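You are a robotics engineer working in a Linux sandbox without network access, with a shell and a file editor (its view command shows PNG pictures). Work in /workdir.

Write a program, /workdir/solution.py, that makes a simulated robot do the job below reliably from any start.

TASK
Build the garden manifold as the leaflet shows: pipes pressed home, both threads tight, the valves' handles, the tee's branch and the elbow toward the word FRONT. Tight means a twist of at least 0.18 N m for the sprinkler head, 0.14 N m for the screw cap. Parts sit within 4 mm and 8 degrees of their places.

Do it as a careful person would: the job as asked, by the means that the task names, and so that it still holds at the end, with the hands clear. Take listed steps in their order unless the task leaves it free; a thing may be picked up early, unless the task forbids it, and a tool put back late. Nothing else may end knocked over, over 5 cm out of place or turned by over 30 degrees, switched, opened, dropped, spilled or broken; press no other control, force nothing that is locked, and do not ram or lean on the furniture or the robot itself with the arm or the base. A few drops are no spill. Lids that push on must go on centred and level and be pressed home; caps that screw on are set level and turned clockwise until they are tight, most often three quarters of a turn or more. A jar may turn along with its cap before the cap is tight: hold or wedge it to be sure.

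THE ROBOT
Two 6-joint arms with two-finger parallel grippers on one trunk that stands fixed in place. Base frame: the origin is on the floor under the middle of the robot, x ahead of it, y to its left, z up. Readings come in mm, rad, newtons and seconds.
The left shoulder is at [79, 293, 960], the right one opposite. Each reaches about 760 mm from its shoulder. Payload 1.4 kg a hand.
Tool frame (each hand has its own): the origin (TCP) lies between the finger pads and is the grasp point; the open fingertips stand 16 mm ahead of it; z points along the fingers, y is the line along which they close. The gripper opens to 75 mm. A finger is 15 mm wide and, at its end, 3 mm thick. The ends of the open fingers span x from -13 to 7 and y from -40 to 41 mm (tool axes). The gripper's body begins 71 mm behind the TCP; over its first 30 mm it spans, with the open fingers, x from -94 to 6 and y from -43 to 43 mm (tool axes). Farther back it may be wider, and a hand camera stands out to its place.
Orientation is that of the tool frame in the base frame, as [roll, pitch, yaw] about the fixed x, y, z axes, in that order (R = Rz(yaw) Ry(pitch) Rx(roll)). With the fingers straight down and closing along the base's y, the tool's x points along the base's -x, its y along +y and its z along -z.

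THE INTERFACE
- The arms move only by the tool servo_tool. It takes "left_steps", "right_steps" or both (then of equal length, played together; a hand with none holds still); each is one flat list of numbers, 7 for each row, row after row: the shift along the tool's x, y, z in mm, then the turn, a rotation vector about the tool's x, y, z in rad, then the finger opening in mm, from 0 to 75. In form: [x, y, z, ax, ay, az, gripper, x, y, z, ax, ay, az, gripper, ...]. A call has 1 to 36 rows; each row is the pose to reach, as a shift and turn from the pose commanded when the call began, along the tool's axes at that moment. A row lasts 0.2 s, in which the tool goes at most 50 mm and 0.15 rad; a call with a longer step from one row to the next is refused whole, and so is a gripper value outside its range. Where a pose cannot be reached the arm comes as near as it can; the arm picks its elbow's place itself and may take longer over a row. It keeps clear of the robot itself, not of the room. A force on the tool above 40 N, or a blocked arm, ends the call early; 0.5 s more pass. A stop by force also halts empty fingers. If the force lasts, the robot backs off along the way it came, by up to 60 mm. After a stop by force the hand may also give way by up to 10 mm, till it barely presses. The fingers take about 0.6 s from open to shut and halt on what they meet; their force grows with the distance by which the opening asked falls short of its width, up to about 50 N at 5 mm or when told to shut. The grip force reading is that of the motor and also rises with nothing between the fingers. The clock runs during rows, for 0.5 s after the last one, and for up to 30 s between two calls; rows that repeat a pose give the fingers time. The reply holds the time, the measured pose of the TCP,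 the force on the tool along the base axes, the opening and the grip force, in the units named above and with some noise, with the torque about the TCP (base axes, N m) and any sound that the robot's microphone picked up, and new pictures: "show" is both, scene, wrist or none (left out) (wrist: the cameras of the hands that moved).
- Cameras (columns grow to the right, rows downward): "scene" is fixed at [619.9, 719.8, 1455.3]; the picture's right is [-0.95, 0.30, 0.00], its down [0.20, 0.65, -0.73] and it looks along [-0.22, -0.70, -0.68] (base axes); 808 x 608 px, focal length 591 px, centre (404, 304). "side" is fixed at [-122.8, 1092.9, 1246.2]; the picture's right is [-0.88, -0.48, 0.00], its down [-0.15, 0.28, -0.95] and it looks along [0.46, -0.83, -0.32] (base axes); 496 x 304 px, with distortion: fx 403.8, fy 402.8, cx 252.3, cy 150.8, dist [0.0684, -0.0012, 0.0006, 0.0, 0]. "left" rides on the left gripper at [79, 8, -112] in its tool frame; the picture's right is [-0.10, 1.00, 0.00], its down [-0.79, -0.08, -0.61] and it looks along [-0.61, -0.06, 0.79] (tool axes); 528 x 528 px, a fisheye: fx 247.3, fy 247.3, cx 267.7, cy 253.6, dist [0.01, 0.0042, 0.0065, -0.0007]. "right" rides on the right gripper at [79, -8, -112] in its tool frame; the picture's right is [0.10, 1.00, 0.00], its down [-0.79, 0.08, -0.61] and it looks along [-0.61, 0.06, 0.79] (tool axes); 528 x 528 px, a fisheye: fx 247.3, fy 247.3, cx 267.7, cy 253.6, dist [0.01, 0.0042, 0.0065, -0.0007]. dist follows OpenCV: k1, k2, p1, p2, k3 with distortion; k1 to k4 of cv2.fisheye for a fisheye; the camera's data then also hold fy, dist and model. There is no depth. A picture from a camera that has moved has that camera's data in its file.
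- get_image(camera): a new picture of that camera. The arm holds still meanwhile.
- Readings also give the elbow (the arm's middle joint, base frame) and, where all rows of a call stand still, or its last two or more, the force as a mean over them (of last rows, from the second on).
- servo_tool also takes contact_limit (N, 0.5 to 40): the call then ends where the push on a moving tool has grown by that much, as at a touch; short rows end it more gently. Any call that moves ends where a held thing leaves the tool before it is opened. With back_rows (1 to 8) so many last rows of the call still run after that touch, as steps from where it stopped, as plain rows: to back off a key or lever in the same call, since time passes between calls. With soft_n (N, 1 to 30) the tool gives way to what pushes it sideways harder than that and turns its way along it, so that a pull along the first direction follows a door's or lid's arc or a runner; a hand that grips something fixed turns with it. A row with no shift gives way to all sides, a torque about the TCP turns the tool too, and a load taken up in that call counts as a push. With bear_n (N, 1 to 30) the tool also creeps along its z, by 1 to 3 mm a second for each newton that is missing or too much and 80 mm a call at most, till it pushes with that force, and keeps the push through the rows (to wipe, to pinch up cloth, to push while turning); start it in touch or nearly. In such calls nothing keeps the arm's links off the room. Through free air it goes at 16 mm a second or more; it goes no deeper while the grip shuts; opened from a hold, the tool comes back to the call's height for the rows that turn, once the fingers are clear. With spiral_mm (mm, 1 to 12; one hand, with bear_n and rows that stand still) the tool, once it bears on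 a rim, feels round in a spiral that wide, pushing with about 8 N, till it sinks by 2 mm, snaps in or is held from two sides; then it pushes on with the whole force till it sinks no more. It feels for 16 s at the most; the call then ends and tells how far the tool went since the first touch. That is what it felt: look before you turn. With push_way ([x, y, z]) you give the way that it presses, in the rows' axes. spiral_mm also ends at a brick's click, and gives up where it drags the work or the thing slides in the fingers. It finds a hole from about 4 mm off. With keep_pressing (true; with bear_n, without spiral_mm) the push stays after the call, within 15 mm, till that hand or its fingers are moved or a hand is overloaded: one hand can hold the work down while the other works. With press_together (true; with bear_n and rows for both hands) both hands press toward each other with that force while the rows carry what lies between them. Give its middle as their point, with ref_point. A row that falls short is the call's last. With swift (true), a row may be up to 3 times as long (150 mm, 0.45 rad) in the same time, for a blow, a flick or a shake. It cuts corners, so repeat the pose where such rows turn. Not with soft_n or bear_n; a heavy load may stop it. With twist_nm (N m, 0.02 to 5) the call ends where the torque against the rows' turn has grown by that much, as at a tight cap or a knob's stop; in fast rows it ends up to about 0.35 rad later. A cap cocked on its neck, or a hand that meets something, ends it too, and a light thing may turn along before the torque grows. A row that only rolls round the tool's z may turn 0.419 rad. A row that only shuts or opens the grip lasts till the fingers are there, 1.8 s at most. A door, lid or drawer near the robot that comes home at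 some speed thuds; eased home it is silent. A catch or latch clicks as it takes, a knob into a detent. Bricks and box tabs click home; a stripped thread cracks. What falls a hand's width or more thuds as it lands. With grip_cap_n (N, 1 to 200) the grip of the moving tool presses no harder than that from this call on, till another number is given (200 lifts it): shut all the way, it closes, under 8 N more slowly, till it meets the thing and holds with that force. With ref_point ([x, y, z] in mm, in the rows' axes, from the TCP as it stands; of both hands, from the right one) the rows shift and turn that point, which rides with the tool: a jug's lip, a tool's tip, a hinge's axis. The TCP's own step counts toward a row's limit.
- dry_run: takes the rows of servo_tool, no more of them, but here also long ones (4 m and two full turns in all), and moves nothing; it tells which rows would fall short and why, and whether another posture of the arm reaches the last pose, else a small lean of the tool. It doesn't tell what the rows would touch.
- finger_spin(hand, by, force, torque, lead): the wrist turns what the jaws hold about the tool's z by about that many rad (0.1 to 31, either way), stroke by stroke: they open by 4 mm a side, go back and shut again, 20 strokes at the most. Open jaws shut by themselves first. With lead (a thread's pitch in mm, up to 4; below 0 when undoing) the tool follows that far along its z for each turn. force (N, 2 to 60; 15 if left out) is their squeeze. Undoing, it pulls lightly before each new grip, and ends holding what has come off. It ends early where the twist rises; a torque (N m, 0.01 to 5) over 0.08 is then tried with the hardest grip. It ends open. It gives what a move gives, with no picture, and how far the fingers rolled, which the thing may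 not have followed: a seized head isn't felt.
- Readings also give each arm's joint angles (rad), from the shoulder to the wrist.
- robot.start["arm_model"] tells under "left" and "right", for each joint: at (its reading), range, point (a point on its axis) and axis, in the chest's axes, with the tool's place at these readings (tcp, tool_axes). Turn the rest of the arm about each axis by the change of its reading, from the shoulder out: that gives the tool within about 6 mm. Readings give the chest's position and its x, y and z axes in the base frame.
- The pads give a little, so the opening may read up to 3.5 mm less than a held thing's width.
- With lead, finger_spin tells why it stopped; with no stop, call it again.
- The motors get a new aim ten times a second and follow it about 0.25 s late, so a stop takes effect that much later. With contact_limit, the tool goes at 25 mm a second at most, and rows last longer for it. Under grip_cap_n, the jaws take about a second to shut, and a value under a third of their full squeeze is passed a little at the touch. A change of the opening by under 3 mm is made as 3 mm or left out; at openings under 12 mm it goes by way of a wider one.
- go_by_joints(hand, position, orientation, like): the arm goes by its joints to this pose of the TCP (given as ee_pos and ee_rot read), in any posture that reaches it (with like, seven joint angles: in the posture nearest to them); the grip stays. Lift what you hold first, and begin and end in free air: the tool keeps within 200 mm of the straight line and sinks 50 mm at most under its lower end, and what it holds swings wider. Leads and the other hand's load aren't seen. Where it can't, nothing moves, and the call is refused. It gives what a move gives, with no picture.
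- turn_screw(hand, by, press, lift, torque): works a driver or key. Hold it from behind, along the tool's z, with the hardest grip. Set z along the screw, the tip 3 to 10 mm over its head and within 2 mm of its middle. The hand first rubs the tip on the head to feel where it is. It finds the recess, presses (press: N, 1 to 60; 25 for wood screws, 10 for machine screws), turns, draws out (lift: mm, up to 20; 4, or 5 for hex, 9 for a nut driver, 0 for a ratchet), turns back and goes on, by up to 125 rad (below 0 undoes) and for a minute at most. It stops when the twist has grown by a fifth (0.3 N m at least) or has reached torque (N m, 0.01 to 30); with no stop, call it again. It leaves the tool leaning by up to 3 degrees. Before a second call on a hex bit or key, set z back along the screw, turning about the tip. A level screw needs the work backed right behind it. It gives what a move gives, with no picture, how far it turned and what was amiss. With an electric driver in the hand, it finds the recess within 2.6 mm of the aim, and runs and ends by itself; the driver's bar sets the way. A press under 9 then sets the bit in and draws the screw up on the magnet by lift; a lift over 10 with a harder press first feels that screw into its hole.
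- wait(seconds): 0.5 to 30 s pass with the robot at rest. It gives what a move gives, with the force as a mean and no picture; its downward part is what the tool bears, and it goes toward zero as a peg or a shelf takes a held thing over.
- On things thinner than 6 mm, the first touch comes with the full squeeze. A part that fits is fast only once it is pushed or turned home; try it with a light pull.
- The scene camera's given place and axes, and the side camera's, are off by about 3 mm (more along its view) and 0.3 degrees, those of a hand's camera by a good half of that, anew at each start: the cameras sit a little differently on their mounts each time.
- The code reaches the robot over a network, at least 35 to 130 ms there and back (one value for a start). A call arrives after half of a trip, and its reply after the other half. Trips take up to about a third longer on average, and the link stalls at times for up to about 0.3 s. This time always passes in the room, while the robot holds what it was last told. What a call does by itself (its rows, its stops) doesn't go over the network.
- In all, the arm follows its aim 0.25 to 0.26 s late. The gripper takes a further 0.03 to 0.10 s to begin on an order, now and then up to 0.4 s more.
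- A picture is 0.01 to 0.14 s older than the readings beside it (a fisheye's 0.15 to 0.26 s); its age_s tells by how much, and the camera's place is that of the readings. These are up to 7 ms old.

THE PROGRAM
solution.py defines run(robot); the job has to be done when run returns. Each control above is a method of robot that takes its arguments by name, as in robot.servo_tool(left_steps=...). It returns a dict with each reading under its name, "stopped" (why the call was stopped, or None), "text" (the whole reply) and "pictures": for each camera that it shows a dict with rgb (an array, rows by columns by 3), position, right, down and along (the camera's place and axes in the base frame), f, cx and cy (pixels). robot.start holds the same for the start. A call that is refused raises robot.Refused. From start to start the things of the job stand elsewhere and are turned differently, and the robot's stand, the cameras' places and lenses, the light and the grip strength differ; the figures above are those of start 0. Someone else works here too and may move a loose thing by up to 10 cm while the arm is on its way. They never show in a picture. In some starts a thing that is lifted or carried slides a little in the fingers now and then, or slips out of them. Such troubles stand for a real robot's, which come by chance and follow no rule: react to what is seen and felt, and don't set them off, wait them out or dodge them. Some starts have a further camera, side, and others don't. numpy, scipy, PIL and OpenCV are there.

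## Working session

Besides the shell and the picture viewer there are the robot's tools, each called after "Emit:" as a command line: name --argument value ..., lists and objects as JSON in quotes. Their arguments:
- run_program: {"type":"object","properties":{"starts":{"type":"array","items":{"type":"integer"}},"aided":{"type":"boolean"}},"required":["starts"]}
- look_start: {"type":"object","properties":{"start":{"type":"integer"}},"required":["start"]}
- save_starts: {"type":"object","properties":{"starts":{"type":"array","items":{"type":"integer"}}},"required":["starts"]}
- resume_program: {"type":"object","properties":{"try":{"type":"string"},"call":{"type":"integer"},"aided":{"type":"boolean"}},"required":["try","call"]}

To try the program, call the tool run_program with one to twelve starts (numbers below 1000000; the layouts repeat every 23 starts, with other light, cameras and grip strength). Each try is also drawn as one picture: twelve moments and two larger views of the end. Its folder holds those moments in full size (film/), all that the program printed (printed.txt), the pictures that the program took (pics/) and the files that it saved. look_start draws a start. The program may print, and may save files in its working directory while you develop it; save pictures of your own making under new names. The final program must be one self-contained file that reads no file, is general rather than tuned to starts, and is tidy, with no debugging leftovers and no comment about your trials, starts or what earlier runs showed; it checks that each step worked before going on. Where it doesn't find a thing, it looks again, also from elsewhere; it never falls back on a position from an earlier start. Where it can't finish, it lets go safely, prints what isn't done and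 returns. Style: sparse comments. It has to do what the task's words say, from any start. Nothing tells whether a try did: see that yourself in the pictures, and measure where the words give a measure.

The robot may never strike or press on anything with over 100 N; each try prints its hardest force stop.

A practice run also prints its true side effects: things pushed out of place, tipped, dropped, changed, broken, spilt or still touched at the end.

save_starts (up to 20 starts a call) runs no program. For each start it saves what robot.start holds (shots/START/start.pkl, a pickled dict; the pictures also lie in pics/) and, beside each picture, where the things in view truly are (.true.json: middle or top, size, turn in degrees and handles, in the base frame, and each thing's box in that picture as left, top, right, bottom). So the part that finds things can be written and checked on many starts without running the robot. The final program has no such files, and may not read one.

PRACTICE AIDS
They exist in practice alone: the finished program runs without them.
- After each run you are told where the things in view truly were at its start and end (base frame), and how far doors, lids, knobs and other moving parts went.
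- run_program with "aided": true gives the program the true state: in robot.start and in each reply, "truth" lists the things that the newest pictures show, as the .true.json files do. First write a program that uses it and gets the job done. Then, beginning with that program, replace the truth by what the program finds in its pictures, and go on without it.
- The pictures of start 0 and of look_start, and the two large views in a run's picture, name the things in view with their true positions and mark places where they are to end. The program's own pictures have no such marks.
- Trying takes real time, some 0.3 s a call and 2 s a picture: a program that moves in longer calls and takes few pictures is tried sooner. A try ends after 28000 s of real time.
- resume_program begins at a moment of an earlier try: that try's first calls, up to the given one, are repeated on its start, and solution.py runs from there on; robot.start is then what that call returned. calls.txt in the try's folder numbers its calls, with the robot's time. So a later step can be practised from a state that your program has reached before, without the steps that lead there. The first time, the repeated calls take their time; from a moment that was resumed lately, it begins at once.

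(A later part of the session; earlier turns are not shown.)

```bash
cd /workdir; cat src/m_cell.py src/n_routes.py
```

```text
# ---------------------------------------------------------------- the work place: moving about and looking

FITTINGS = ['screw cap', 'adaptor', 'blue valve', 'red valve', 'tee', 'washer', 'sprinkler head', 'hose tail', 'elbow',
            'stop end']
PIPES = ['long pipe'] * 2 + ['short pipe'] * 2 + ['stub pipe'] * 3
GAZE = np.array([-0.17, 0, 0.985])
AT_REST = spread((2, 2, 0.4), (2, 2, 3))


def around(point, half):
    return np.array([point[:2] - half, point[:2] + half])


def gazing(arm, point, swing, tilt, distance):
    """Tool poses at which the hand's camera sees the point just over the fingertips."""
    T = leaning(bearing(arm, point) + swing, tilt)
    return shifted(T, point - distance[:, None] * (T[:, :3, :3] @ GAZE) - (T @ arm.mount)[:, :3, 3])


class Cell:
    """Both arms and all that is known of the things before them."""

    def __init__(self, robot):
        self.world = World()
        self.arms = [Arm(robot, self.world, hand) for hand in SIDES]
        self.parts = [Body(name, SHAPES[name], np.eye(4)) for name in FITTINGS + PIPES]
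        self.slabs = {name: Body(name, SHAPES[name], np.eye(4)) for name in SLABS}
        self.header, self.zones, self.spots, self.parked = self.slabs['header'], [], [], set()
        self.table, self.last_seen = np.array([[230.0, -650], [680, 650]]), {}
        self.watcher, self.just_found, self.ghosts, self.decoys = None, [], [], []
        self.trying, self.failed = [], []

    def other(self, arm):
        return self.arms[arm is self.arms[0]]

    def held(self, arm):
        return next((part for part in self.parts if part.holder is arm), None)

    def loose(self):
        return [part for part in self.parts if part in self.world.bodies and not part.holder]

    def obstacles(self, *but):
        """Things at rest, those that have got out of sight on the manifold, and the room kept free."""
        bodies = self.world.bodies + [part for part in self.ghosts if part not in self.world.bodies]
        return [body for body in bodies if body not in but and not isinstance(body.holder, Arm)] + self.zones

    def in_way_of(self, arm):
        other = self.other(arm)
        return self.obstacles() + other.bulk(other.q, other.gap) + [part for part in self.parts if part.holder is other]

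    def load(self, arm, opening=None):
        """Balls that cover the hand and what it holds."""
        part = self.held(arm)
        if part:
            return np.vstack([hand_balls(arm.gap), carried(inverse(arm.T) @ part.T, kind_of(part.name).skin)])
        return np.vstack([hand_balls(arm.gap), hand_balls(opening or arm.gap)])

    def travel(self, arm, T, opening=None, look=False, alone=True):
        """Takes the tool to T by a clear way; the other arm first makes room if this one is to be alone."""
        if alone:
            self.park(self.other(arm))
        goal, margin = arm.joints(T)
        if margin < 0:
            raise NoWay('out of reach of the %s arm' % arm.hand)
        path = path_to(arm, goal, self.load(arm, opening), self.in_way_of(arm), self.table[0, 0] + 25 if self.held(arm) else 0)
        self.parked.discard(arm)
        if arm is self.watcher:
            self.watcher = None
        if not arm.follow(path, opening=opening, look=look) or arm.strained():
            raise Trouble('the %s arm was stopped on its way' % arm.hand)

    def park(self, arm):
        if arm not in self.parked:
            self.travel(arm, pose([270, 450 * SIDES[arm.hand], 1030]) @ leaning(0, 10 * DEG), alone=False)
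            self.parked.add(arm)

    def lookout(self, arm, point, swing, tilt, distance):
        """A pose from which the hand's camera has the point in plain view, if there is one."""
        far, tilts = (a.ravel() for a in np.meshgrid(distance + np.arange(0, 150, 20), tilt + np.arange(0, 0.8, 0.08),
                                                     indexing='ij'))
        T = gazing(arm, point, swing, tilts, far)
        q, margin = arm.joints(T)
        obstacles = self.in_way_of(arm)
        for k in np.flatnonzero(margin > 0.1):
            if room(arm, q[k:k + 1], self.load(arm, OPEN), obstacles) > 16:
                return T[k]

    def stand_by(self, arm, part, *below):
        """Brings the other hand's camera to see the part, and the things below it, from the side."""
        other, point = self.other(arm), part.centre - 10 * UP
        if other is self.watcher or self.held(other):
            return
        swings, tilts, distances = (a.ravel() for a in np.meshgrid(np.arange(-1, 1.1, 0.2), np.arange(0.3, 1.5, 0.2),
                                                                   np.arange(170, 400, 35.0)))
        T = gazing(other, point, swings, tilts, distances)
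        q, margin = other.joints(T)
        eyes = other.camera(T)[:, :3, 3]
        worth = (margin > 0.1) * norm(np.cross(unit(point - eyes), unit(point - arm.view.eye))) ** 2 / distances
        if part.name == 'washer':
            worth *= 0.1 + np.abs(unit(point - eyes)[:, 2])
        lowered = arm.joints(shifted(arm.T, -45 * UP) @ pose([0, 0, -15]))[0]
        working, load = arm.bulk(arm.q, 50) + arm.bulk(lowered, 50) + [part], self.load(other, OPEN)
        wide = load + [0, 0, 0, 10 + 3 * len(self.failed)]
        screens = self.obstacles(part, *below) + arm.bulk(arm.q, arm.gap)
        skin = apply(part.T, kind_of(part.name).skin[::5, :3])
        targets, best = [skin, skin * [1, 1, 0] + (skin[:, 2].min() - 30) * UP], (0, None)
        for k in np.argsort(-worth):
            if worth[k] <= best[0]:
                break
            if room(other, q[k:k + 1], load, self.obstacles()) > 16 and room(other, q[k:k + 1], wide, working) > 20:
                shown = [np.mean(cast(screens, eyes[k], unit(points - eyes[k]))[0] > norm(points - eyes[k])) for points in targets]
                best = max(best, (worth[k] * shown[0] * (0.3 + 0.7 * shown[1]), k), key=lambda option: option[0])
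        if best[0]:
            with suppress(NoWay):
                self.travel(other, T[best[1]], OPEN, alone=False)
                self.watcher = other

    def second_look(self, arm):
        """Adds the other hand's picture, if it stands by, to the one that this hand has just taken."""
        if self.watcher is not self.other(arm):
            return [arm.view]
        self.watcher.look()
        arm.view.T = arm.camera()
        return [arm.view, self.watcher.view]

    def try_view(self, arm, T, alone=True):
        with suppress(NoWay):
            self.travel(arm, T, None if self.held(arm) else OPEN, look=True, alone=alone)
            return True

    def look_at(self, shots):
        """Pictures of places, each given as point, swing, tilt and distance."""
        taken = []
        for point, *how in shots:
            for arm in sorted(self.arms, key=lambda arm: norm(point - shoulder(arm.hand))):
                T = self.lookout(arm, point, *how)
                if T is not None and self.try_view(arm, T, point[1] * SIDES[arm.hand] < 150):
                    base = min((b for b in self.slabs.values() if b in self.world.bodies), key=lambda b: norm(b.centre - point))
                    taken.append((arm.view, base, inverse(base.T)))
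                    break
        return [view.moved(base.T @ then) for view, base, then in taken]

    def sight(self, arm, body, seen):
        """Takes in a board or the header as found in the arm's last picture."""
        if body not in self.world.bodies:
            flat = pose([*seen.T[:2, 3], TABLE_Z]) @ turn(2, np.arctan2(seen.T[1, 0], seen.T[0, 0]))
            self.world.put(body, flat, spread((60, 60, 0.3), (0.15, 0.15, 20)))
        self.world.measure(body, seen.T, arm.sensitivity(camera=True), spread(3, 0.8))
        self.world.observe(arm, arm.view)

    def find_boards(self):
        names = ['pipe board', 'fittings board']
        for x, y, z in ((370, 330, 1000), (350, 400, 1030), (400, 280, 1020), (320, 350, 980)):
            seen = []
            for arm in self.arms:
                side = SIDES[arm.hand]
                self.travel(arm, pose([x, y * side, z]) @ leaning(0, 10 * DEG), OPEN, look=True, alone=False)
                seen.append([find_slab(name, arm.view, around(np.array([470, 370 * side]), 170), 10, 3.5) for name in names])
            pair = max([seen[0][0], seen[1][1]], [seen[0][1], seen[1][0]], key=lambda pair: sum(b.sureness for b in pair))
            if min(board.sureness for board in pair) > 0.5:
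                break
        else:
            raise Trouble('the two boards were not found')
        for arm, board in zip(self.arms, pair):
            self.sight(arm, self.slabs[board.name], board)
        left, right = (self.slabs[board.name].T[:3, 3] for board in pair)
        self.table = np.array([[(left[0] + right[0]) / 2 - 168, right[1] - 185], [(left[0] + right[0]) / 2 + 160, left[1] + 190]])
        self.zones = surroundings(left, right)

    def find_header(self):
        """Finds the header with each hand in turn, and free spots on the table before it."""
        area = np.array([[self.table[0, 0] + 80, -150], [self.table[1, 0] - 40, 170]])
        if self.header.slots is not None:
            area = around(self.header.T[:3, 3], 110)
        for arm in self.arms:
            self.park(arm)
        manifold = [part for part in self.parts if part.storey()]
        self.zones.append(Body('room', Shape(box(area[:, 0], area[:, 1] + [-170, 170], (TABLE_Z, self.summit()), UNKNOWN)), np.eye(4)))
        self.world.bodies = [body for body in self.world.bodies if body not in manifold + [self.header]]
        try:
            for arm in self.arms:
                any(self.spy_header(arm, area, swing) for swing in (0.5, 0.2, 0.8))
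        finally:
            self.zones.pop()
            self.world.bodies += manifold
            self.world.refresh()
        if self.header not in self.world.bodies:
            raise Trouble('the header was not found')

    def spy_header(self, arm, area, swing):
        T = self.lookout(arm, np.r_[area.mean(0), TABLE_Z], swing * SIDES[arm.hand], 0.3, 340)
        if T is None or not self.try_view(arm, T):
            return False
        seen = find_slab('header', arm.view, area, 5, 1.5)
        if seen.sureness < 0.35 or (self.header in self.world.bodies and seen.T[:3, 0] @ self.header.T[:3, 0] < 0):
            return False
        self.sight(arm, self.header, seen)
        self.spots = self.spots or self.free_spots(arm.view)
        return True

    def summit(self):
        return max([TABLE_Z + 95] + [apply(p.T, p.shape.points)[:, 2].max() for p in self.parts if isinstance(p.holder, Body)])

    def free_spots(self, view):
        ring = np.array([(x, y, 0) for x in range(-30, 31, 10) for y in range(-30, 31, 10)])
        spots = [np.array([x, y, TABLE_Z]) for x in self.table[0, 0] + np.array([45, 85, 130]) for y in range(-140, 211, 70)]
        return [spot for spot in spots if view.inside(view.project(spot + ring)).all()
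                and np.mean(view.palette.suits(sample(view.rgb, view.project(spot + ring)), TABLE) > 0.03) > 0.8]

    def search(self, parts, area):
        """Looks for these parts within the area, and closer at those it is not sure of; returns the ones not found."""
        parts, area, inspected = list(parts), np.clip(area, *self.table), []
        for part in parts:
            self.world.forget(part)
        top = TABLE_Z + BOARD_TOP + 2 * max(part.shape.half.max() for part in parts)
        self.zones.append(Body('room', Shape(box(*area.T, (TABLE_Z, top), UNKNOWN)), np.eye(4)))
        try:
            xs, ys = (np.linspace(low, high, 2 * max(2, round((high - low) / 140)) + 1)[1::2] for low, high in area.T)
            views = self.look_at([(np.array([x, y, TABLE_Z + 20]), 0.3 * (-1) ** (i + j), 0.1 + 0.2 * (x > xs[0]), 200)
                                  for j, y in enumerate(ys) for i, x in enumerate(xs[::(-1) ** j])])
            for _ in range(5):
                doubtful = []
                for body in find([part.name for part in parts], views, self.world.bodies + self.decoys, area):
                    plain = body.T[2, 2] > 0.99 and body.T[2, 3] > TABLE_Z + 5 and body.sureness > 0.25
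                    if plain or (body.sureness > 0.1 and any(norm(body.centre - point) < 30 for point in inspected)):
                        part = next(part for part in parts if part.name == body.name)
                        self.world.put(part, settled(body, self.world.bodies), about_middle(body, AT_REST))
                        self.ghosts = [ghost for ghost in self.ghosts if ghost is not part]
                        parts.remove(part)
                    elif all(norm(body.centre - point) >= 30 for point in inspected):
                        doubtful.append(body.centre)
                if not doubtful:
                    break
                inspected += doubtful
                views += self.look_at([(point, swing, 0.45, 160) for point in doubtful for swing in (-0.8, 0.8)])
        finally:
            self.zones.pop()
        return parts

    def search_boards(self):
        for name, names in (('pipe board', PIPES), ('fittings board', FITTINGS)):
            board = self.slabs[name]
            half = np.abs(board.T[:2, :2]) @ board.shape.half[:2] + (45, 85)
            lost = self.search([part for part in self.parts if part.name in names], around(board.T[:3, 3], half))
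            self.last_seen.update(dict.fromkeys(lost, board.centre))


# ---------------------------------------------------------------- routes of a part from hand to hand

BACK, LIFT, HOVER, HOP = 32.0, 30.0, 20.0, 1.5
SPINS = turn(2, np.radians(EVERY_SPIN))
NOTCH = 7.5 * DEG
NOTCHES = turn(2, np.arange(48) * NOTCH)
TIPS = np.vstack([balls([FINGER[0][0], FINGER[0][1], FINGER[1][2]]), PALM, CAMERA])
ROOTS = finger_balls(0)[:, 2] < -25


def headway(T, gap, bodies):
    """Height of the fingers over the table or board under them."""
    tips = apply(T, finger_balls(gap)[:, :3])
    return (tips[:, 2] - top_height(tips, bodies)).min()


class Grips:
    """The grips to choose from; the last may be one that a hand has already."""

    def __init__(self, part):
        kind, self.part = kind_of(part.name), part
        self.tools, self.widths, self.costs = kind.grips, kind.widths, kind.costs
        self.slack = np.full(len(self.costs), 1.5 * (part.name == 'washer'))
        if isinstance(part.holder, Arm):
            self.tools = np.vstack([self.tools, [inverse(part.T) @ part.holder.T]])
            self.widths, self.costs = np.r_[self.widths, part.holder.gap + 1], np.r_[self.costs, np.inf]
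            self.slack = np.r_[self.slack, self.slack[0] + 1]


class Station:
    """A place for a part, with the cost of holding it there by each arm, in each pose, with each grip."""

    def __init__(self, cell, grips, poses, lift=LIFT, work=0.0, extra=0.0, tilts=(0, 81)):
        self.cell, self.grips, self.poses, self.lift, self.work, self.extra = cell, grips, poses, lift, work, extra
        self.tools = poses[:, None] @ grips.tools
        self.cost = np.full((2,) + self.tools.shape[:2], np.inf)
        self.play, self.rise = np.zeros(self.cost.shape), np.zeros(self.cost.shape[1:])
        up = self.tools[..., 2, :]
        lowest = (up[..., :3] @ TIPS[:, :3].T - TIPS[:, 3]).min(-1) + up[..., 3]
        tilt = np.arccos(np.clip(-up[..., 2], -1, 1))
        # a steep hand may hold the washer with the very ends of its fingers, which then rest on the table
        self.rise[(tilt < 0.6) & (grips.part.name == 'washer')] = 6
        fair = (lowest + self.rise > TABLE_Z - 2) & (np.abs(up[..., 1]) < 0.75) & (tilt < tilts[1] * DEG)
        tools, costs, tilt = self.tools[fair], np.broadcast_to(grips.costs, fair.shape)[fair], tilt[fair] - tilts[0] * DEG
        edge_on = 2.5 * np.maximum(tilt - 0.45, 0) ** 2 * (grips.part.name == 'washer')
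        for cost, arm in zip(self.cost, cell.arms):
            q, margins = arm.joints(np.array([tools, tools @ pose([0, 0, -BACK]), shifted(tools, lift * UP)]))
            margin, reach = margins.min(0) + 0.04 * np.isinf(costs), norm(tools[:, :2, 3] - shoulder(arm.hand)[:2])
            cost[fair] = np.where(margin > 0.06, 0.04 / np.maximum(margin, 0.06) + 0.1 * q[0, :, 4] ** 2 + 0.04 * q[0, :, 5] ** 2
                                  + (0.3 + 0.5 * work) * tilt ** 2 + 0.5 * tools[:, 2, 1] ** 2
                                  + (0.2 + 0.8 * work) * (reach / 600) ** 4 + edge_on, np.inf)
            for T in (T for failed, T in cell.failed if failed is arm):
                cost[fair] += np.exp(-(norm(tools[:, :3, 3] - T[:3, 3]) / 25) ** 2 - ((tools - T)[:, :3, :3] ** 2).sum((1, 2)) / 0.2)
        self.best = self.cost.min(1)

    def charge(self, cost):
        self.cost += cost
        self.best = self.cost.min(1)

    def check(self, side, k, grip):
        """Adds the cost of tight room to one choice; returns whether that had been done before."""
        if self.play[side, k, grip]:
            return True
        arm, tool, width = self.cell.arms[side], self.tools[k, grip], self.grips.widths[grip]
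        obstacles = self.cell.obstacles(self.grips.part)
        rise = self.rise[k, grip] = self.rise[k, grip] and np.clip(-headway(tool, width + PLAY, obstacles), 0, 6)
        tool = shifted(tool, rise * UP)
        backed = tool @ pose(np.outer([0, -0.2, -0.5, -1], BACK * UP))
        raised = shifted(tool, np.outer([0.5, 1], self.lift * UP))
        q = arm.joints(np.vstack([backed, raised]))[0]
        body = room(arm, q, np.array(PALM + WRIST + CAMERA), obstacles).min() - 3
        shut, wide = (clearance(carried(shifted(tool, -UP), finger_balls(width + play)), obstacles) for play in (0, PLAY))
        lifted = clearance(carried(raised, finger_balls(width)), obstacles).min() + 2
        options = [(np.inf, PLAY)]
        for play, cost in ((PLAY, 0.0), (PLAY / 2, 0.4)):
            fingers = carried(backed, finger_balls(width + play))
            tips, roots = (clearance(fingers[:, chosen], obstacles).min() for chosen in (~ROOTS, ROOTS))
            tips, roots = min(tips, lifted) + 1.5 * self.grips.slack[grip], min(roots, body) + 1.5 * self.grips.slack[grip]
            if min(tips, roots) > 0.5 and shut > min(wide - 0.5, 0.5):
                options.append((cost + 0.8 * np.exp(-tips / 3) + 1.2 * np.exp(-roots / 5), play))
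        cost, self.play[side, k, grip] = min(options)
        self.cost[side, k, grip] += cost + rise * (0.1 + angle_between(tool[:3, 2], -UP) ** 2)
        self.best[side, grip] = self.cost[side, :, grip].min()
        return False

    def checked(self):
        for choice in zip(*np.nonzero(np.isfinite(self.cost))):
            self.check(*choice)
        return self.cost + self.grips.costs

    def choose(self, side, grip):
        return side, self.cost[side, :, grip].argmin(), grip


def cheapest(stations):
    """The least cost of holding a part in one and the same way at all these stations, and that way."""
    while True:
        costs = sum(station.cost for station in stations) + stations[0].grips.costs
        choice = np.unravel_index(costs.argmin(), costs.shape)
        if np.isinf(costs[choice]) or all([station.check(*choice) for station in stations]):
            return costs[choice], choice


def widest_sweep(costs):
    """The worth of the best clockwise run through neighbouring poses, and its arm, first pose, grip and steps."""
    gain = np.where(np.isinf(costs), -np.inf, np.exp(-0.4 * costs))
    sums = np.cumsum([np.roll(gain, steps, 1) for steps in range(21)], 0)[2:]
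    steps, side, k, grip = np.unravel_index(sums.argmax(), sums.shape)
    return sums.max(), (side, k, grip, steps + 2)


def steadied_sweep(turns, holds):
    """The same where one arm has to hold the part below meanwhile, and that arm's choice."""
    free, holding, options = turns.checked(), holds.checked(), [(-np.inf, None, None)]
    hand = hand_balls(turns.grips.widths.max() + PLAY)
    for side, k, grip in zip(*np.nonzero(np.isfinite(holding))):
        holder, arm, fair = holds.cell.arms[side], holds.cell.arms[1 - side], np.isfinite(free[1 - side])
        if fair.any():
            bulk = holder.bulk(holder.joints(holds.tools[k, grip])[0], holds.grips.widths[grip])
            gaps, costs = room(arm, arm.joints(turns.tools[fair])[0], hand, bulk), np.full(free.shape, np.inf)
            costs[1 - side][fair] = free[1 - side][fair] + np.where(gaps > 3, np.exp(-np.abs(gaps) / 6), np.inf)
            worth, sweep = widest_sweep(costs)
            options.append((worth * np.exp(-0.3 * holding[side, k, grip]), sweep, (side, k, grip)))
    return max(options, key=lambda option: option[0])


def start_station(cell, grips):
    kind = kind_of(grips.part.name)
    return Station(cell, grips, kind.squared(grips.part.T) @ kind.alike)


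def resting_stations(cell, grips):
    """Stations on the free spots of the table."""
    name, stations = grips.part.name, []
    kind, ways, obstacles = kind_of(name), RESTS[name][0], cell.obstacles(grips.part)
    for spot, (way, T) in product(cell.spots, zip(ways, resting(name, ways))):
        steady = way == STANDING or HOLDS[name][0] == 1
        yaws = np.arange(0, 360 / (HOLDS[name][0] if way == STANDING else 1 + (name in REVERSIBLE)), 30)
        poses = shifted(turn(2, yaws * DEG) @ T, spot)
        gaps = clearance(carried(poses, kind.skin), obstacles, -np.inf)
        for U in poses[(gaps > 20) & (apply(poses, kind.skin[:, :3])[..., 0].min(1) > cell.table[0, 0] + 22)]:
            stations.append(Station(cell, grips, U @ kind.alike, extra=HOP + 0.8 * (not steady)))
    return stations


def plan(cell, part, goal):
    """The cheapest route to the goal: its cost, and for each station on it the arm, the pose and the grip."""
    grips, holder = Grips(part), part.holder
    end = Station(cell, grips, shifted(goal.seat(), goal.drop * UP) @ SPINS, goal.depth - goal.drop + HOVER, 1.0)
    if HOLDS[part.name][0] == 1:
        end.charge(np.array([0.7 * (spin > 0) + 0.5 * abs(wrap(spin * DEG)) for spin in EVERY_SPIN])[:, None])
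    start = None if holder else start_station(cell, grips)
    rests = None
    for _ in range(4000):
        togo, via = end.best, np.full(end.best.shape, -1)
        if rests:
            there = np.array([rest.best for rest in rests])
            for _ in range(3):
                onward = (there + grips.costs + togo).min((1, 2)) + [rest.extra for rest in rests]
                through = there + onward[:, None, None]
                via, togo = np.where(through.min(0) < togo, through.argmin(0), via), np.minimum(through.min(0), togo)
        route, station = [], start
        choice = (cell.arms.index(holder), len(grips.costs) - 1) if holder else None
        cost = togo[choice] if holder else (start.best + grips.costs + togo).min()
        if rests is None and cost > HOP + 1.2:
            rests = resting_stations(cell, grips)
            continue
        while station is not end and np.isfinite(cost):
            if station:
                choice = np.unravel_index((station.best + grips.costs + togo).argmin(), togo.shape)
                route.append((station, station.choose(*choice)))
            station = end if via[choice] < 0 else rests[via[choice]]
            route.append((station, station.choose(*choice)))
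        if all([station.check(*choice) for station, choice in route]):
            return cost, route
    return np.inf, []
```

```bash
cd /workdir; cat src/bb_parts.py src/j_grips.py src/o_joints.py src/l_paths.py src/i_clear.py; cat trace.py harness.py
```

```text
# ---------------------------------------------------------------- the kit (z along a part, front at -y)

PIPE, FITTING, BORE = 10.8, 13.35, 11.3
FRONT = (0, -1, 0)
OUTLETS = (-170.0, -85.0, 0.0, 85.0, 170.0)
SOCKET_TOP, BOARD_TOP = 73.0, 8.5


def pipe(length, material):
    return lathe([(0, length, PIPE, PIPE, material)], bores=(9.1, 9.1))


def valve(handle):
    return (lathe([(0, 12.4, FITTING, FITTING, GREY), (12.4, 25.8, 19.7, 19.7, BLACK), (25.8, 52, 18.5, 18.5, GREY),
                   (52, 58, 18.5, FITTING, GREY), (58, 78, FITTING, FITTING, GREY)], bores=(BORE, BORE))
            + lathe([(15, 23.8, 9, 9, GREY), (23.8, 34.9, 10.3, 10.3, handle)], (0, 0, 42.3), FRONT)
            + box((-4, 4), (-34.8, -27.7), (15.5, 69.1), handle))


def elbow():
    solids = (lathe([(0, 26, FITTING, FITTING, GREY)], bores=(BORE, 0))
              + lathe([(14, 39.8, FITTING, FITTING, GREY)], (0, 0, 40), FRONT, (0, BORE)))
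    for a in np.radians([15, 45, 75]):
        solids += lathe([(-7, 7, 13.15, 13.15, GREY)], (0, 14 * np.cos(a) - 14, 26 + 14 * np.sin(a)),
                        (0, -np.sin(a), np.cos(a)))
    return solids


def header():
    tees = [(x - 38.7, x + 38.7, FITTING, FITTING, GREY) for x in OUTLETS]
    solids = box(*SLABS['header'][0], PLANK) + lathe(
        [(-229.1, -210.2, 13, 13, BRASS), (-210.2, 211, PIPE, PIPE, GREY)] + tees
        + [(211, 226, FITTING, FITTING, WHITE)], (0, 0, 33.3), (1, 0, 0))
    for x in OUTLETS[:4]:
        solids += lathe([(33.3, SOCKET_TOP, FITTING, FITTING, GREY)], (x, 0, 0), bores=(0, BORE))
    return (solids + hexagon((73, 81.3), 16.5, GREY, OUTLETS[4])
            + lathe([(33.3, 73, FITTING, FITTING, GREY), (81.3, 93.1, 9.8, 9.8, GREY)], (OUTLETS[4], 0, 0), UP, (0, 7)))


def board(name, pegs, radius, height):
    return sum([box(*slab, WOOD) for slab in SLABS[name]]
               + [lathe([(BOARD_TOP, BOARD_TOP + height, radius, radius, WOOD)], (x, y, 0)) for x, y in pegs], [])


SLABS = {'header': [((-230, 230), (-49.7, 49.7), (0, 17.3))],
         'fittings board': [((-110, 110), (-124.9, 124.9), (0, BOARD_TOP)),
                            ((-58.5, -50.5), (-107.7, -68.7), (BOARD_TOP, 16.6))],
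         'pipe board': [((-62.5, 62.5), (-125.6, 125.6), (0, BOARD_TOP))]}
FITTING_PEGS = [(x, 86.9) for x in (-54.5, 0.5, 55.5)] + [(x, 3.9) for x in (-82.5, -27.5, 27.5, 82.5)]
PIPE_PEGS = [(-32, 94), (32, 61), (-32, 31), (32, -2), (-32, -32), (32, -65), (-32, -95)]
SHAPES = {name: Shape(solids) for name, solids in {
    'header': header(),
    'fittings board': board('fittings board', FITTING_PEGS, 10, 12),
    'pipe board': board('pipe board', PIPE_PEGS, 8, 16),
    'long pipe': pipe(115, WHITE),
    'short pipe': pipe(80, GREY),
    'stub pipe': pipe(62, BLACK),
    'blue valve': valve(BLUE),
    'red valve': valve(RED),
    'tee': (lathe([(0, 10.1, 13.5, 13.5, BLACK), (10.1, 78, FITTING, FITTING, GREY)], bores=(BORE, BORE))
            + lathe([(0, 39.6, FITTING, FITTING, GREY)], (0, 0, 39.4), FRONT, (0, BORE))),
    'elbow': elbow(),
    'adaptor': (lathe([(0, 23.4, FITTING, FITTING, GREY), (32.7, 46.4, 9.7, 9.7, GREY)], bores=(BORE, 6.7))
                + hexagon((23.4, 32.7), 17.9, GREY)),
    'hose tail': lathe([(0, 27, FITTING, FITTING, ORANGE), (27, 30.6, FITTING, 7.1, ORANGE),
                        (30.6, 55, 7.1, 7.1, ORANGE)], bores=(BORE, 5)),
    'sprinkler head': lathe([(0, 17.3, 15.9, 15.9, GREEN), (17.3, 22.3, 15.9, 9, GREEN), (22.3, 30.3, 9, 9, GREEN),
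                             (30.3, 41.5, 6, 6, ORANGE), (41.5, 42, 11, 11, ORANGE), (42, 45, 11, 1, ORANGE)],
                            bores=(10, 0)),
    'screw cap': lathe([(0, 17.6, 15.6, 15.6, YELLOW), (17.6, 19, 15.6, 13, YELLOW)], bores=(10, 0)),
    'stop end': lathe([(0, 25.6, FITTING, FITTING, WHITE), (25.6, 29.5, FITTING, 1, WHITE)], bores=(BORE, 0)),
    'washer': lathe([(0, 3, 15.5, 15.5, BLACK)], bores=(10.5, 10.5), inside=UNKNOWN),
}.items()}
# a finger, with its inner face at y = 0: the tapering end and the wide root, and the outline that its own camera sees
FINGER = [[(6.4, 0, 14.7), (-5.6, 0, 15.3), (5.2, 2.2, 16.1), (-5, 2.2, 16), (-52, 0, -34), (-52, 16, -36),
           (6, 25, -54), (-52, 25, -54)] + [(x, y, -66) for x in (-52, 6) for y in (0, 25)],
          [(-52, 0, -34), (-52, 16, -36), (-94, 0, -52), (-94, 25, -54), (-52, 25, -54)]
          + [(x, y, -66) for x in (-94, -52) for y in (0, 25)]]
FINGER_SEEN = [[(6.4, 0, 14.7), (-5.6, 0, 15.3), (-23.4, 0, -6.9), (-44.7, 0, -46.7), (15, 0, -68),
                (5.2, 2.2, 16.1), (3.5, 25.2, -49.9), (15.1, 17, -65.7), (-46.5, 8.7, -50)]]


@lru_cache(None)
def gripper(gap, own=False):
    fingers = [block(np.add(piece, [0, gap / 2, 0]) * [1, side, 1], ROBOT)
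               for piece in (FINGER_SEEN if own else FINGER) for side in (-1, 1)]
    body = box((-95, -8), (-50, 50), (-200, -62), ROBOT) if own else box((-95, 6), (-45, 45), (-100, -66), ROBOT)
    return Shape(sum(fingers, body + lathe([(-200, -100, 33, 33, ROBOT)], (-44, 0, 0))))


# ---------------------------------------------------------------- ways to hold and to rest each part

ROUND, PLAY = 24, 16.0
EVERY_SPIN = tuple(range(0, 360, 15))


def zone(height, width, cost=0.0, spins=(0,), depths=(0, 7), frame=np.eye(4), aside=0.0):
    return frame @ pose([0, 0, height]), width, cost, spins, [(aside, 0, depth) for depth in depths]


def pipe_zones(*heights):
    return [zone(height, 2 * PIPE, 0.004 * height, depths=(0, 7.5)) for height in heights]


VALVE_ZONES = [zone(69, 2 * FITTING, 0.1, EVERY_SPIN, (3,)), zone(42, 37, 0.2, (90, 270), (5,))]
# each part's number of turns that look alike, and where the pads may take it
HOLDS = {
    'long pipe': (ROUND, pipe_zones(50, 68, 85, 100)),
    'short pipe': (ROUND, pipe_zones(44, 54, 66)),
    'stub pipe': (ROUND, pipe_zones(42, 50)),
    'blue valve': (1, VALVE_ZONES),
    'red valve': (1, VALVE_ZONES),
    'tee': (1, [zone(42, 2 * FITTING, 0, (90, 270), (0,)), zone(66, 2 * FITTING, 0.15, EVERY_SPIN, (3,))]),
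    'elbow': (1, [zone(24, 2 * FITTING, 0, (90, 270)), zone(13, 2 * FITTING, 0.3, (0, 180), (4, 7))]),
    'adaptor': (6, [zone(28, 31, 0, (90,)), zone(11, 2 * FITTING, 0.5, (0, 15, 30, 45), (7,)),
                    zone(41, 19.4, 0.8, (0, 15, 30, 45), (10,))]),
    'hose tail': (ROUND, [zone(16, 2 * FITTING)]),
    'sprinkler head': (ROUND, [zone(10, 31.8, depths=(6, 9)), zone(14, 31.8, 0.3, depths=(6, 9))]),
    'screw cap': (ROUND, [zone(10, 31.2, depths=(6, 9))]),
    'stop end': (ROUND, [zone(15, 2 * FITTING, depths=(2, 7))]),
    'washer': (ROUND, [zone(1.5, 31, depths=(10,)), zone(1.5, 31, 0.1, depths=(10.5,), aside=3)]),
}


REVERSIBLE = ('long pipe', 'short pipe', 'stub pipe', 'washer')
# how a part may come to lie (lean, and turn about its axis): steady ways, in which it may be set down, and others
STANDING, LYING, UPSIDE_DOWN = (0, 0), (90, 0), (180, 0)
VALVE_RESTS = [STANDING, (93, 15), (93, 165)], [UPSIDE_DOWN, (90, -90)]
RESTS = {
    'long pipe': ([STANDING, LYING], []),
    'short pipe': ([STANDING, LYING], []),
    'stub pipe': ([STANDING, LYING], []),
    'blue valve': VALVE_RESTS,
    'red valve': VALVE_RESTS,
    'tee': ([STANDING, LYING, (90, 180)], [UPSIDE_DOWN]),
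    'elbow': ([LYING, (90, 180)], [STANDING, (15, 90)]),
    'adaptor': ([STANDING, (85, 0)], [(112, 0), UPSIDE_DOWN]),
    'hose tail': ([STANDING, LYING], [(104, 0), UPSIDE_DOWN]),
    'sprinkler head': ([STANDING, (101, 0)], [(25, 0), (163, 0)]),
    'screw cap': ([STANDING, LYING], [(28, 0), (152, 0), UPSIDE_DOWN]),
    'stop end': ([STANDING, LYING], [(25, 0), UPSIDE_DOWN]),
    'washer': ([STANDING], []),
}


def resting(name, ways):
    """The part's poses on a level top at height 0, with its middle over the origin."""
    shape, poses = SHAPES[name], []
    for lean, spin in ways:
        T = turn(1, lean * DEG) @ turn(2, spin * DEG)
        poses.append(shifted(T, -np.r_[apply(T, shape.centre)[:2], apply(T, shape.points)[:, 2].min()]))
    return np.array(poses)


class Kind:
    """All grips that suit a part, as tool poses in its frame."""

    def __init__(self, name):
        self.shape, (order, zones) = SHAPES[name], HOLDS[name]
        self.round, self.alike = order == ROUND, turn(2, np.arange(order) * 2 * np.pi / order)
        if name in REVERSIBLE:
            self.alike = np.vstack([self.alike, self.alike @ pose(2 * self.shape.centre[2] * UP) @ turn(1, np.pi)])
        self.skin = balls(self.shape.skin(7))
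        itself, tilts = [Body(name, self.shape, np.eye(4))], np.arange(-135, 136, 7.5) * DEG
        grips, widths, costs = [], [], []
        for frame, width, cost, spins, touches in zones:
            for spin, touch in product(spins, touches):
                G = frame @ leaning(spin * DEG, tilts) @ inverse(pose(touch))
                shut = clearance(carried(G, hand_balls(width + 3)), itself, -np.inf)
                wide = clearance(carried(G @ pose([0, 0, -12]), hand_balls(width + PLAY)), itself, -np.inf)
                palm = clearance(carried(G, np.array(PALM + CAMERA)), itself, -np.inf)
                good = (shut > 1) & (wide > 2) & (palm > 5)
                grips += list(G[good])
                widths += [width] * good.sum()
                costs += [cost + 0.02 * touch[2]] * good.sum()
        self.grips, self.widths, self.costs = np.array(grips), np.array(widths), np.array(costs)

    def squared(self, T):
        """T with a round part turned about its axis so that its y axis lies level."""
        across = np.cross(UP, T[:3, 2])
        if not self.round or norm(across) < 0.15:
            return T
        return pose(T[:3, 3], np.column_stack([np.cross(unit(across), T[:3, 2]), unit(across), T[:3, 2]]))


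kind_of = lru_cache(None)(Kind)


# ---------------------------------------------------------------- the leaflet

# the parts in the order of fitting, each with its outlet, counted from the brass end
LEAFLET = [('screw cap', 4), ('long pipe', 0), ('long pipe', 3), ('short pipe', 1), ('short pipe', 2),
           ('adaptor', 0), ('blue valve', 1), ('red valve', 2), ('tee', 3), ('washer', 0), ('sprinkler head', 0),
           ('stub pipe', 1), ('stub pipe', 2), ('stub pipe', 3), ('hose tail', 1), ('elbow', 2), ('stop end', 3)]
# how far a part goes past the mouth of what takes it
DEPTHS = {'screw cap': 11.8, 'washer': 13.7, 'sprinkler head': 10.7}
WASHER_DROP = 5.7


class Goal:
    """Where a part belongs: on the header's outlet or on the part of the goal below it."""

    def __init__(self, header, name, outlet, below):
        self.header, self.name, self.below, self.depth = header, name, below, DEPTHS.get(name, 22.3)
        self.mouth = ((0, 0, 2 * SHAPES[below.name].half[2]) if below
                      else (OUTLETS[outlet], 0, 93.1 if outlet == 4 else SOCKET_TOP))
        self.outlet, self.part, self.troubles, self.drop = outlet, None, 0, WASHER_DROP * (name == 'washer')
        self.done = self.snapped = False

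    @property
    def parent(self):
        return self.below.part if self.below else self.header

    def seat(self):
        return pose(apply(self.parent.T, self.mouth), self.header.T[:3, :3]) @ pose(-self.depth * UP)

    def miss(self, part):
        """The place of the part's foot from the mouth."""
        return part.T[:3, 3] - apply(self.parent.T, self.mouth)

    def home(self):
        """Pipes snap home; fittings only slide onto them."""
        return self.snapped if self.name in PIPES else self.miss(self.part)[2] < 2.5 - self.depth

    def spin(self, part):
        x, y, _ = self.header.T[:3, :3].T @ part.T[:3, 0]
        return np.arctan2(y, x)

    def askew(self, part):
        """How far a part that has a front is turned from FRONT."""
        return self.spin(part) * (HOLDS[part.name][0] == 1)

    def on_axis(self, part, height=None):
        """The part's pose straight on the mouth, with its foot at this height or else where it is."""
        height = self.miss(part)[2] if height is None else height
        return shifted(self.seat() @ turn(2, self.spin(part)), (height + self.depth) * UP)


# ---------------------------------------------------------------- ways through the room

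LEVERS = np.array([500, 500, 420, 240, 170, 90])


def bearing(arm, point):
    x, y, _ = point - shoulder(arm.hand)
    return np.arctan2(y, x)


def room(arm, q, local, obstacles):
    """Clearance of the forearm and of the balls on the tool at these joint angles."""
    return np.minimum(clearance(carried(arm.true_pose(q, 0), local), obstacles),
                      clearance(forearm_balls(arm.hand, q), obstacles))


def path_to(arm, goal, local, obstacles, edge):
    """A short clear path of joint angles to the goal, which keeps beyond x = edge where it can."""
    nodes = [arm.q, goal]
    for T in arm.true_pose(np.array(nodes), 0):
        heading = bearing(arm, T[:3, 3])
        outward = turn(2, heading)[:3, 0]
        stops = [shifted(T @ pose([0, 0, -back]), rise * UP) for back in (0, 45) for rise in (5, 50, 100, 160, 230)]
        stops += [pose(shoulder(arm.hand) + 400 * outward + rise * UP) @ leaning(heading, 0.6) for rise in (0, 70, 140)]
        for stop in stops:
            q, margin = arm.joints(shifted(stop, -np.arange(0, 200, 20)[:, None] * outward))
            nodes += list(q[margin > 0.04][:1])
    for wanted in (16, 7, 3):
        path = shortest_path(arm, np.array(nodes), local, obstacles, edge, wanted)
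        if path is not None:
            return path
        strays = np.repeat(nodes[:2], 60, 0) + np.random.default_rng(wanted).normal(size=(120, 6)) * 6 * wanted ** 0.7 / LEVERS
        strays = strays[(arm.joints(arm.true_pose(strays, 0))[1] > 0.04)]
        nodes += list(strays[np.argsort(-room(arm, strays, local, obstacles), kind='stable')[:24]])
    raise NoWay('no clear way for the %s arm' % arm.hand)


def shortest_path(arm, nodes, local, obstacles, edge, wanted):
    """From the first node to the second; near its ends the path may be as tight as they are."""
    ends, spare = arm.true_pose(nodes[:2], 0)[:, :3, 3], room(arm, nodes[:2], local, obstacles)
    lengths = norm((nodes[:, None] - nodes) * LEVERS)
    costs, tried = lengths + 30, set()
    blocked = room(arm, nodes, local, obstacles) < min(wanted, spare.min() - 1.5)
    costs[blocked] = costs[:, blocked] = np.inf
    while len(tried) < 800:
        total, before = dijkstra(costs, indices=1, return_predecessors=True)
        if np.isinf(total[0]):
            return None
        route = [0]
        while route[-1] != 1:
            route.append(before[route[-1]])
        untried = [(i, j) for i, j in zip(route, route[1:]) if (i, j) not in tried]
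        if not untried:
            return nodes[route[1:]]
        for i, j in untried:
            q = np.linspace(nodes[i], nodes[j], int(lengths[i, j] / 14) + 3)[1:]
            places = arm.true_pose(q, 0)[:, :3, 3]
            beyond = np.maximum(norm(places[:, None] - ends) - 75, 0)
            gaps = room(arm, q, local, obstacles)
            risk = 2 * np.mean(places[:, 0] < edge) + 2 * np.mean(np.exp(-np.maximum(gaps, -10) / 5))
            clear = (gaps >= np.minimum((spare - 1.5 + 0.2 * beyond).min(1), wanted)).all()
            costs[i, j] = costs[j, i] = costs[i, j] * (1 + risk) if clear else np.inf
            tried |= {(i, j), (j, i)}


# ---------------------------------------------------------------- keeping clear of things

FAR = 25.0
FINGER_SKIN = np.vstack([skin[(skin[:, 2] > low) & (skin[:, 2] <= high)] for spacing, low, high in ((6, -15, 20), (9, -62, -15))
                         for skin in [Shape(sum((block(piece, ROBOT) for piece in FINGER), [])).skin(spacing)]])
PALM = [(x, y, -84, 17) for x in (-80, -56, -32, -8) for y in (-36, -12, 12, 36)]
WRIST = [(-44, 0, z, 36) for z in (-115, -145, -175)]
FOREARM_BALLS = [(-60 * s, 0, 245 * s, 45) for s in (0.5, 0.75, 1)]
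MOTOR = [(25, 0, -45, 35), (58, 0, -70, 37), (84, 0, -70, 37)]
CAMERA = [(79, 0, -116, 26), (50, 0, -120, 22), (20, 0, -120, 22)]


def balls(points, radius=0.0):
    return np.c_[points, np.full(len(points), radius)]


def finger_balls(gap):
    finger = FINGER_SKIN + [0, gap / 2, 0]
    return balls(np.vstack([finger, finger * [1, -1, 1]]))


def hand_balls(gap):
    return np.vstack([finger_balls(gap), PALM, WRIST, CAMERA])


def carried(T, local):
    """Balls (x, y, z, radius) given in a frame, at each pose of that frame."""
    points = apply(T, local[:, :3])
    return np.concatenate([points, np.broadcast_to(local[:, 3:], points.shape[:-1] + (1,))], -1)


def forearm_balls(hand, q):
    return np.concatenate([carried(links(hand, q)[k], np.array(local)) for k, local in ((2, FOREARM_BALLS), (3, MOTOR))], -2)


def clearance(sets, bodies, floor=TABLE_Z):
    """For each set of balls, the least distance to the bodies and the table, up to FAR."""
    points, radii = sets[..., :3].reshape(-1, 3), sets[..., 3].ravel()
    gaps = np.minimum(points[:, 2] - radii - floor, FAR)
    low, high = points.min(0, initial=np.inf), points.max(0, initial=-np.inf)
    for body in bodies:
        centre, half = body.centre, np.abs(body.T[:3, :3]) @ body.shape.half + FAR
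        if (centre + half + 45 > low).all() and (centre - half - 45 < high).all():
            near = np.flatnonzero(points[:, 2] - radii < centre[2] + half[2])
            near = near[(np.abs(points[near] - centre) < half + radii[near, None]).all(1)]
            distance = body.shape.distances(apply(inverse(body.T), points[near])).min(1) - radii[near]
            gaps[near] = np.minimum(gaps[near], distance)
    return gaps.reshape(sets.shape[:-1]).min(-1, initial=FAR)


def surroundings(left, right):
    """Room kept for what stands behind and beside the two boards, and for the robot's trunk."""
    x, left, right = (left[0] + right[0]) / 2, left[1], right[1]
    behind = block([(x + dx, y, TABLE_Z + z) for dx, z in ((140, 0), (230, 260), (400, 260), (400, 0))
                    for y in (right + 130, left - 110)], UNKNOWN)
    beside = block([(x + dx, right - dy, TABLE_Z + z) for dy, z in ((192, 0), (230, 75), (400, 75), (400, 0))
                    for dx in (-60, 200)], UNKNOWN)
    zones = [behind, beside, box((x + 100, x + 400), (left + 125, left + 400), (TABLE_Z, TABLE_Z + 350), UNKNOWN),
             box((-100, 125), (-400, 400), (0, 1020), UNKNOWN), box((-100, 80), (-70, 70), (0, 1500), UNKNOWN)]
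    return [Body('surroundings', Shape(zone), np.eye(4)) for zone in zones]
import sys
NAMES={'manifold header':'header','threaded adaptor':'adaptor','rubber washer':'washer','blue-handled stop valve':'blue valve','red-handled stop valve':'red valve','banded tee':'tee','spout elbow':'elbow'}
TR={'goal':None,'job':None,'tape':None,'part':None,'depth':0}
def _f(v,n=1): return '('+' '.join('%.*f'%(n,x) for x in v)+')'
def _truth(name,near=None):
    T=[t for t in TR['tape'].last.get('truth') or [] if NAMES.get(t['name'],t['name'])==name]
    if not T: return ''
    t=min(T,key=lambda t:norm(np.array(t['centre'])-near))
    return ' T%s t%s y%s'%(_f(np.array(t['centre'])-near),t['tilt'],t['yaw'])
def _wrap(cls,name,show=None):
    f=getattr(cls,name)
    def g(self,*a,**k):
        print('%s>%s #%d t=%.0f'%(' '*TR['depth'],name,TR['tape'].n,TR['tape'].last['clock']),show(self,*a,**k) if show else ''); TR['depth']+=1
        try: return f(self,*a,**k)
        except Trouble as e:
            if not hasattr(e,'told'): print('!!TROUBLE',name,TR['tape'].n,e); e.told=1
            raise
        finally: TR['depth']-=1
    setattr(cls,name,g)
def _set(key,v): TR[key]=v; return ''
def _how(c,part,st,side,k,g):
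    T=st.poses[k]@st.grips.tools[g]; TR['part']=part
    return '%s %s at%s axis%s tilt%d reach%d grip%s cost%.1f play%d'%(part.name,'LR'[side],_f(st.poses[k][:3,3],0),_f(st.poses[k][:3,2]),np.degrees(np.arccos(-T[2,2])),norm(T[:2,3]-shoulder(c.arms[side].hand)[:2]),_f(st.grips.tools[g][:3,3],0),st.cost[side,k,g],st.play[side,k,g])
_wrap(Job,'install',lambda s,g:_set('goal',g)+_set('job',s)+'== '+g.name)
_wrap(Job,'grab',_how); _wrap(Job,'set_down',_how)
for _n in ('find_boards','find_header','enter','press_home','screw_tight','seat_washer','regain','recover','seek','leave','regrip','withdraw','inspect','put_away'):
    if hasattr(Job,_n): _wrap(Job,_n)
def _sw(c,goal,st,worth,sweep):
    TR['part']=goal.part
    return 'worth %.1f steps %d '%(worth,sweep[3])+_how(c,goal.part,st,*sweep[:3]) if sweep else ''
_wrap(Job,'tighten',_sw)
_wrap(Job,'reach_for',lambda s,arm,part,grip,o:(_set('part',part)+'hold %s tilt%d'%(arm.hand,np.degrees(np.arccos(-(part.T@grip)[2,2]))) if part.name=='adaptor' and part.holder else ''))
_ff=Job.find_fitted
def _ff2(self,goal,views):
    r=_ff(self,goal,views); p=goal.part; t,l=evidence(p,views,[b for b in self.world.bodies if b is not p]); print('   fitted',p.name,r,'sure %d'%(100*t/(l+40)),'miss',_f(goal.miss(p)),'askew %.1f'%np.degrees(goal.askew(p)),_truth(p.name,p.centre),'|',_truth('header',self.header.centre)); return r
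Job.find_fitted=_ff2
_search=Job.search
def _s(self,parts,area):
    t=time.process_time(); print('>search',TR['tape'].n,[p.name for p in parts],np.array(area).round().tolist()); r=_search(self,parts,area)
    print('  searched %.0fs'%(time.process_time()-t),TR['tape'].n,'missing',[p.name for p in r],'; '.join('%s%s%s'%(p.name[:5],_f(p.centre,0),'' if p.T[2,2]>.99 else _f(p.T[:3,2])) for p in parts if p not in r)); return r
Job.search=_s
_find=find
def find(*a):
    r=_find(*a); print('   find',' '.join('%s%s%d'%(b.name[:5],_f(b.centre[:2],0),100*b.sureness) for b in r)); return r
_sure=Job.sureness
def _su(self,b,*v):
    r=_sure(self,b,*v); print('      sure %s %d (%d)'%(b.name,100*r,len(v))); return r
_sb=Job.stand_by
def _sb2(self,arm,part,*b):
    t=time.process_time(); _sb(self,arm,part,*b); o=self.other(arm)
    print('   standby %.1fs'%(time.process_time()-t),'dist %.0f angle %.0f'%(norm(o.camera()[:3,3]-part.centre),np.degrees(angle_between(o.camera()[:3,3]-part.centre,arm.camera()[:3,3]-part.centre))) if self.watcher else 'NONE')
Job.stand_by=_sb2
_go=Arm.go
def _go2(self,*p,**k): TR['aim']=p[-1]; return _go(self,*p,**k)
Arm.go=_go2
Job.sureness=_su
_send=Arm.send
def _sd(self,commands,passed=(),opening=None,look=False,**o):
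    r=_send(self,commands,passed,opening,look,**o); tape=TR['tape']; fr=sys._getframe(1); names=[]
    while fr and len(names)<2:
        if fr.f_code.co_name not in ('follow','go','move','hold','g','_sd','look','send'): names.append(fr.f_code.co_name+(str(fr.f_locals['force']) if fr.f_code.co_name=='pulse' else ''))
        fr=fr.f_back
    s='    %d%s %s g%.1f F%s Tz%.2f'%(tape.n,self.hand[0],'<'.join(names),self.gap,_f(self.force,0),self.torque[2]); p,g=TR['part'],TR['goal']
    if p is not None and g and p in self.world.bodies:
        m=g.miss(p)
        if norm(m)<60: s+=' miss'+_f(m)+' lean%.1f'%np.degrees(angle_between(p.T[:3,2],UP))+(' askew%.1f'%np.degrees(g.askew(p)) if HOLDS[p.name][0]==1 else '')
        if isinstance(p.holder,Arm) and look: s+=' hand'+_f(apply(inverse(p.holder.T),p.centre))
        if look: s+=' s%d'%(100*self.support.get(p,(0,0))[0])+_truth(p.name,p.centre)
        if look and norm(m)<60: s+=' |%d'%(100*self.support.get(g.parent,(0,0))[0])+_truth('header',g.header.centre)
    if TR.get('aim') is not None and names[0] in ('let_go','tighten'): s+=' land'+_f((self.T-TR['aim'])[:3,3],0)
    TR['aim']=None
    if tape.last.get('heard'): s+=' HEARD %s'%tape.last['heard']
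    if self.stopped: s+=' STOP '+str(self.stopped)[:110]
    print(s); return r
Arm.send=_sd
_obs=World.observe
def _ob(self,arm,view,*a,**k):
    r=_obs(self,arm,view,*a,**k); t=TR['tape']; t.log[t.n][3:]=[dict(hand=arm.hand,view=view.T,tool=arm.T,gap=arm.gap,white=arm.palette.white,bodies=[(b.name,b.T,b.holder is arm) for b in self.bodies])]; return r
World.observe=_ob
def _snap(name):
    f=getattr(Job,name)
    def g(self,*a,**k): snapshot(self,'s%d.pkl'%TR['tape'].n); return f(self,*a,**k)
    setattr(Job,name,g)
for _n in ('advance','press_home','screw_tight','seat_washer'): _snap(_n)
if RESUME:
    def _init(self,robot):
        self.__dict__=restore('%s/s%d.pkl'%RESUME,robot).__dict__; TR['part']=next((p for p in self.parts if isinstance(p.holder,Arm)),None)
    Job.__init__=_init; Job.survey=lambda self:None
_inst=Job.install
def _i(self,goal):
    if TR['tape'].last['clock']>globals().get('CLOCK',3900): raise TapeEnd
    try: _inst(self,goal)
    except Trouble as e:
        if not globals().get('SKIP'): raise
        print('!!SKIPPED',goal.name,goal.outlet,e); TR.setdefault('skipped',[]).append(goal.name)
        self.goals=[g for g in self.goals if g.outlet!=goal.outlet or g.done]
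        with suppress(Trouble): self.recover(goal)
Job.install=_i
_build=Job.build
def _b(self):
    goals=self.goals; self.goals=goals[:globals().get('UPTO',99)]
    try: _build(self)
    finally: self.goals=goals; snapshot(self,'end.pkl')
Job.build=_b
_run=run
def run(robot):
    robot=TR['tape']=Tape(robot,*RESUME[1:]); out=sys.stdout; sys.stdout=open('out.txt','w',buffering=1); t=time.process_time()
    try: _run(robot)
    except TapeEnd: pass
    except Exception: traceback.print_exc(file=sys.stdout); print('CRASH',file=out)
    print('END calls',robot.n,'clock',robot.last['clock'],'cpu %.0f'%(time.process_time()-t),'rss',__import__('resource').getrusage(0).ru_maxrss//1000); sys.stdout=out; robot.save(); print('troubles',[(g.name,g.troubles) for g in TR['job'].goals if g.troubles] if TR['job'] else None,'skipped',TR.get('skipped'),'open',[g.name for g in TR['job'].goals if not g.done] if TR['job'] else None)
import pickle,hashlib,glob,os,time,traceback,sys
np.set_printoptions(precision=2,suppress=True,linewidth=170)
def _strip(r):
    r=dict(r)
    if r.get('pictures'): r['pictures']={c:{**p,'rgb':hashlib.md5(np.ascontiguousarray(p['rgb']).tobytes()).hexdigest()} for c,p in r['pictures'].items()}
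    return r
def load_tape(folder):
    log=pickle.load(open(folder+'/tape.pkl','rb'))
    if not os.path.exists(folder+'/hash.pkl'): pickle.dump({hashlib.md5(np.ascontiguousarray(cv2.imread(f)[:,:,::-1]).tobytes()).hexdigest():os.path.abspath(f) for f in glob.glob(folder+'/pics/*.png')},open(folder+'/hash.pkl','wb'))
    return log,pickle.load(open(folder+'/hash.pkl','rb'))
def fill(r,files): return _fill(r,files)
def _fill(r,files):
    r=dict(r)
    if r.get('pictures'): r['pictures']={c:{**p,'rgb':np.ascontiguousarray(cv2.imread(files[p['rgb']])[:,:,::-1])} for c,p in r['pictures'].items()}
    return r
class TapeEnd(BaseException): pass
class Tape:
    def __init__(self,robot,n=0):
        self.robot=robot; self.n=n; self.Refused=robot.Refused; self.start=self.last=robot.start; self.log={n:['start',{},_strip(robot.start)]}
    def __getattr__(self,name):
        if name.startswith('_'): raise AttributeError(name)
        def call(**args):
            self.n+=1
            try: r=getattr(self.robot,name)(**args)
            except self.Refused as x: self.log[self.n]=[name,args,str(x)]; raise
            self.log[self.n]=[name,args,_strip(r)]; self.last=r; return r
        return call
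    def save(self): pickle.dump(self.log,open('tape.pkl','wb'))
class _P(pickle.Pickler):
    def persistent_id(s,o):
        if isinstance(o,type) and globals().get(o.__name__) is o: return ('c',o.__name__)
        if isinstance(o,Shape):
            for n,v in SHAPES.items():
                if v is o: return ('s',n)
        if isinstance(o,Tape): return ('r',0)
        if isinstance(o,View): return ('v',0)
        if isinstance(o,Palette): return ('p',tuple(o.white))
def snapshot(job,f): _P(open(f,'wb')).dump(job)
def restore(f,robot=None):
    class U(pickle.Unpickler):
        def persistent_load(s,k): return {'c':lambda:globals()[k[1]],'s':lambda:SHAPES[k[1]],'r':lambda:robot,'v':lambda:None,'p':lambda:Palette(np.array(k[1]))}[k[0]]()
    return U(open(f,'rb')).load()
def said(r): return ' | '.join(l for l in r['text'].split('\n') if 'joints allow' not in l and not l.startswith(('left_','right_','clock','chest','truth','[','{',' ')))[:400]
_restore=restore
def restore(f,robot=None):
    j=_restore(f,robot)
    for k in ('trying','failed'): j.__dict__.setdefault(k,[])
    for a in j.arms: a.__dict__.setdefault('leant',None)
    return j
```

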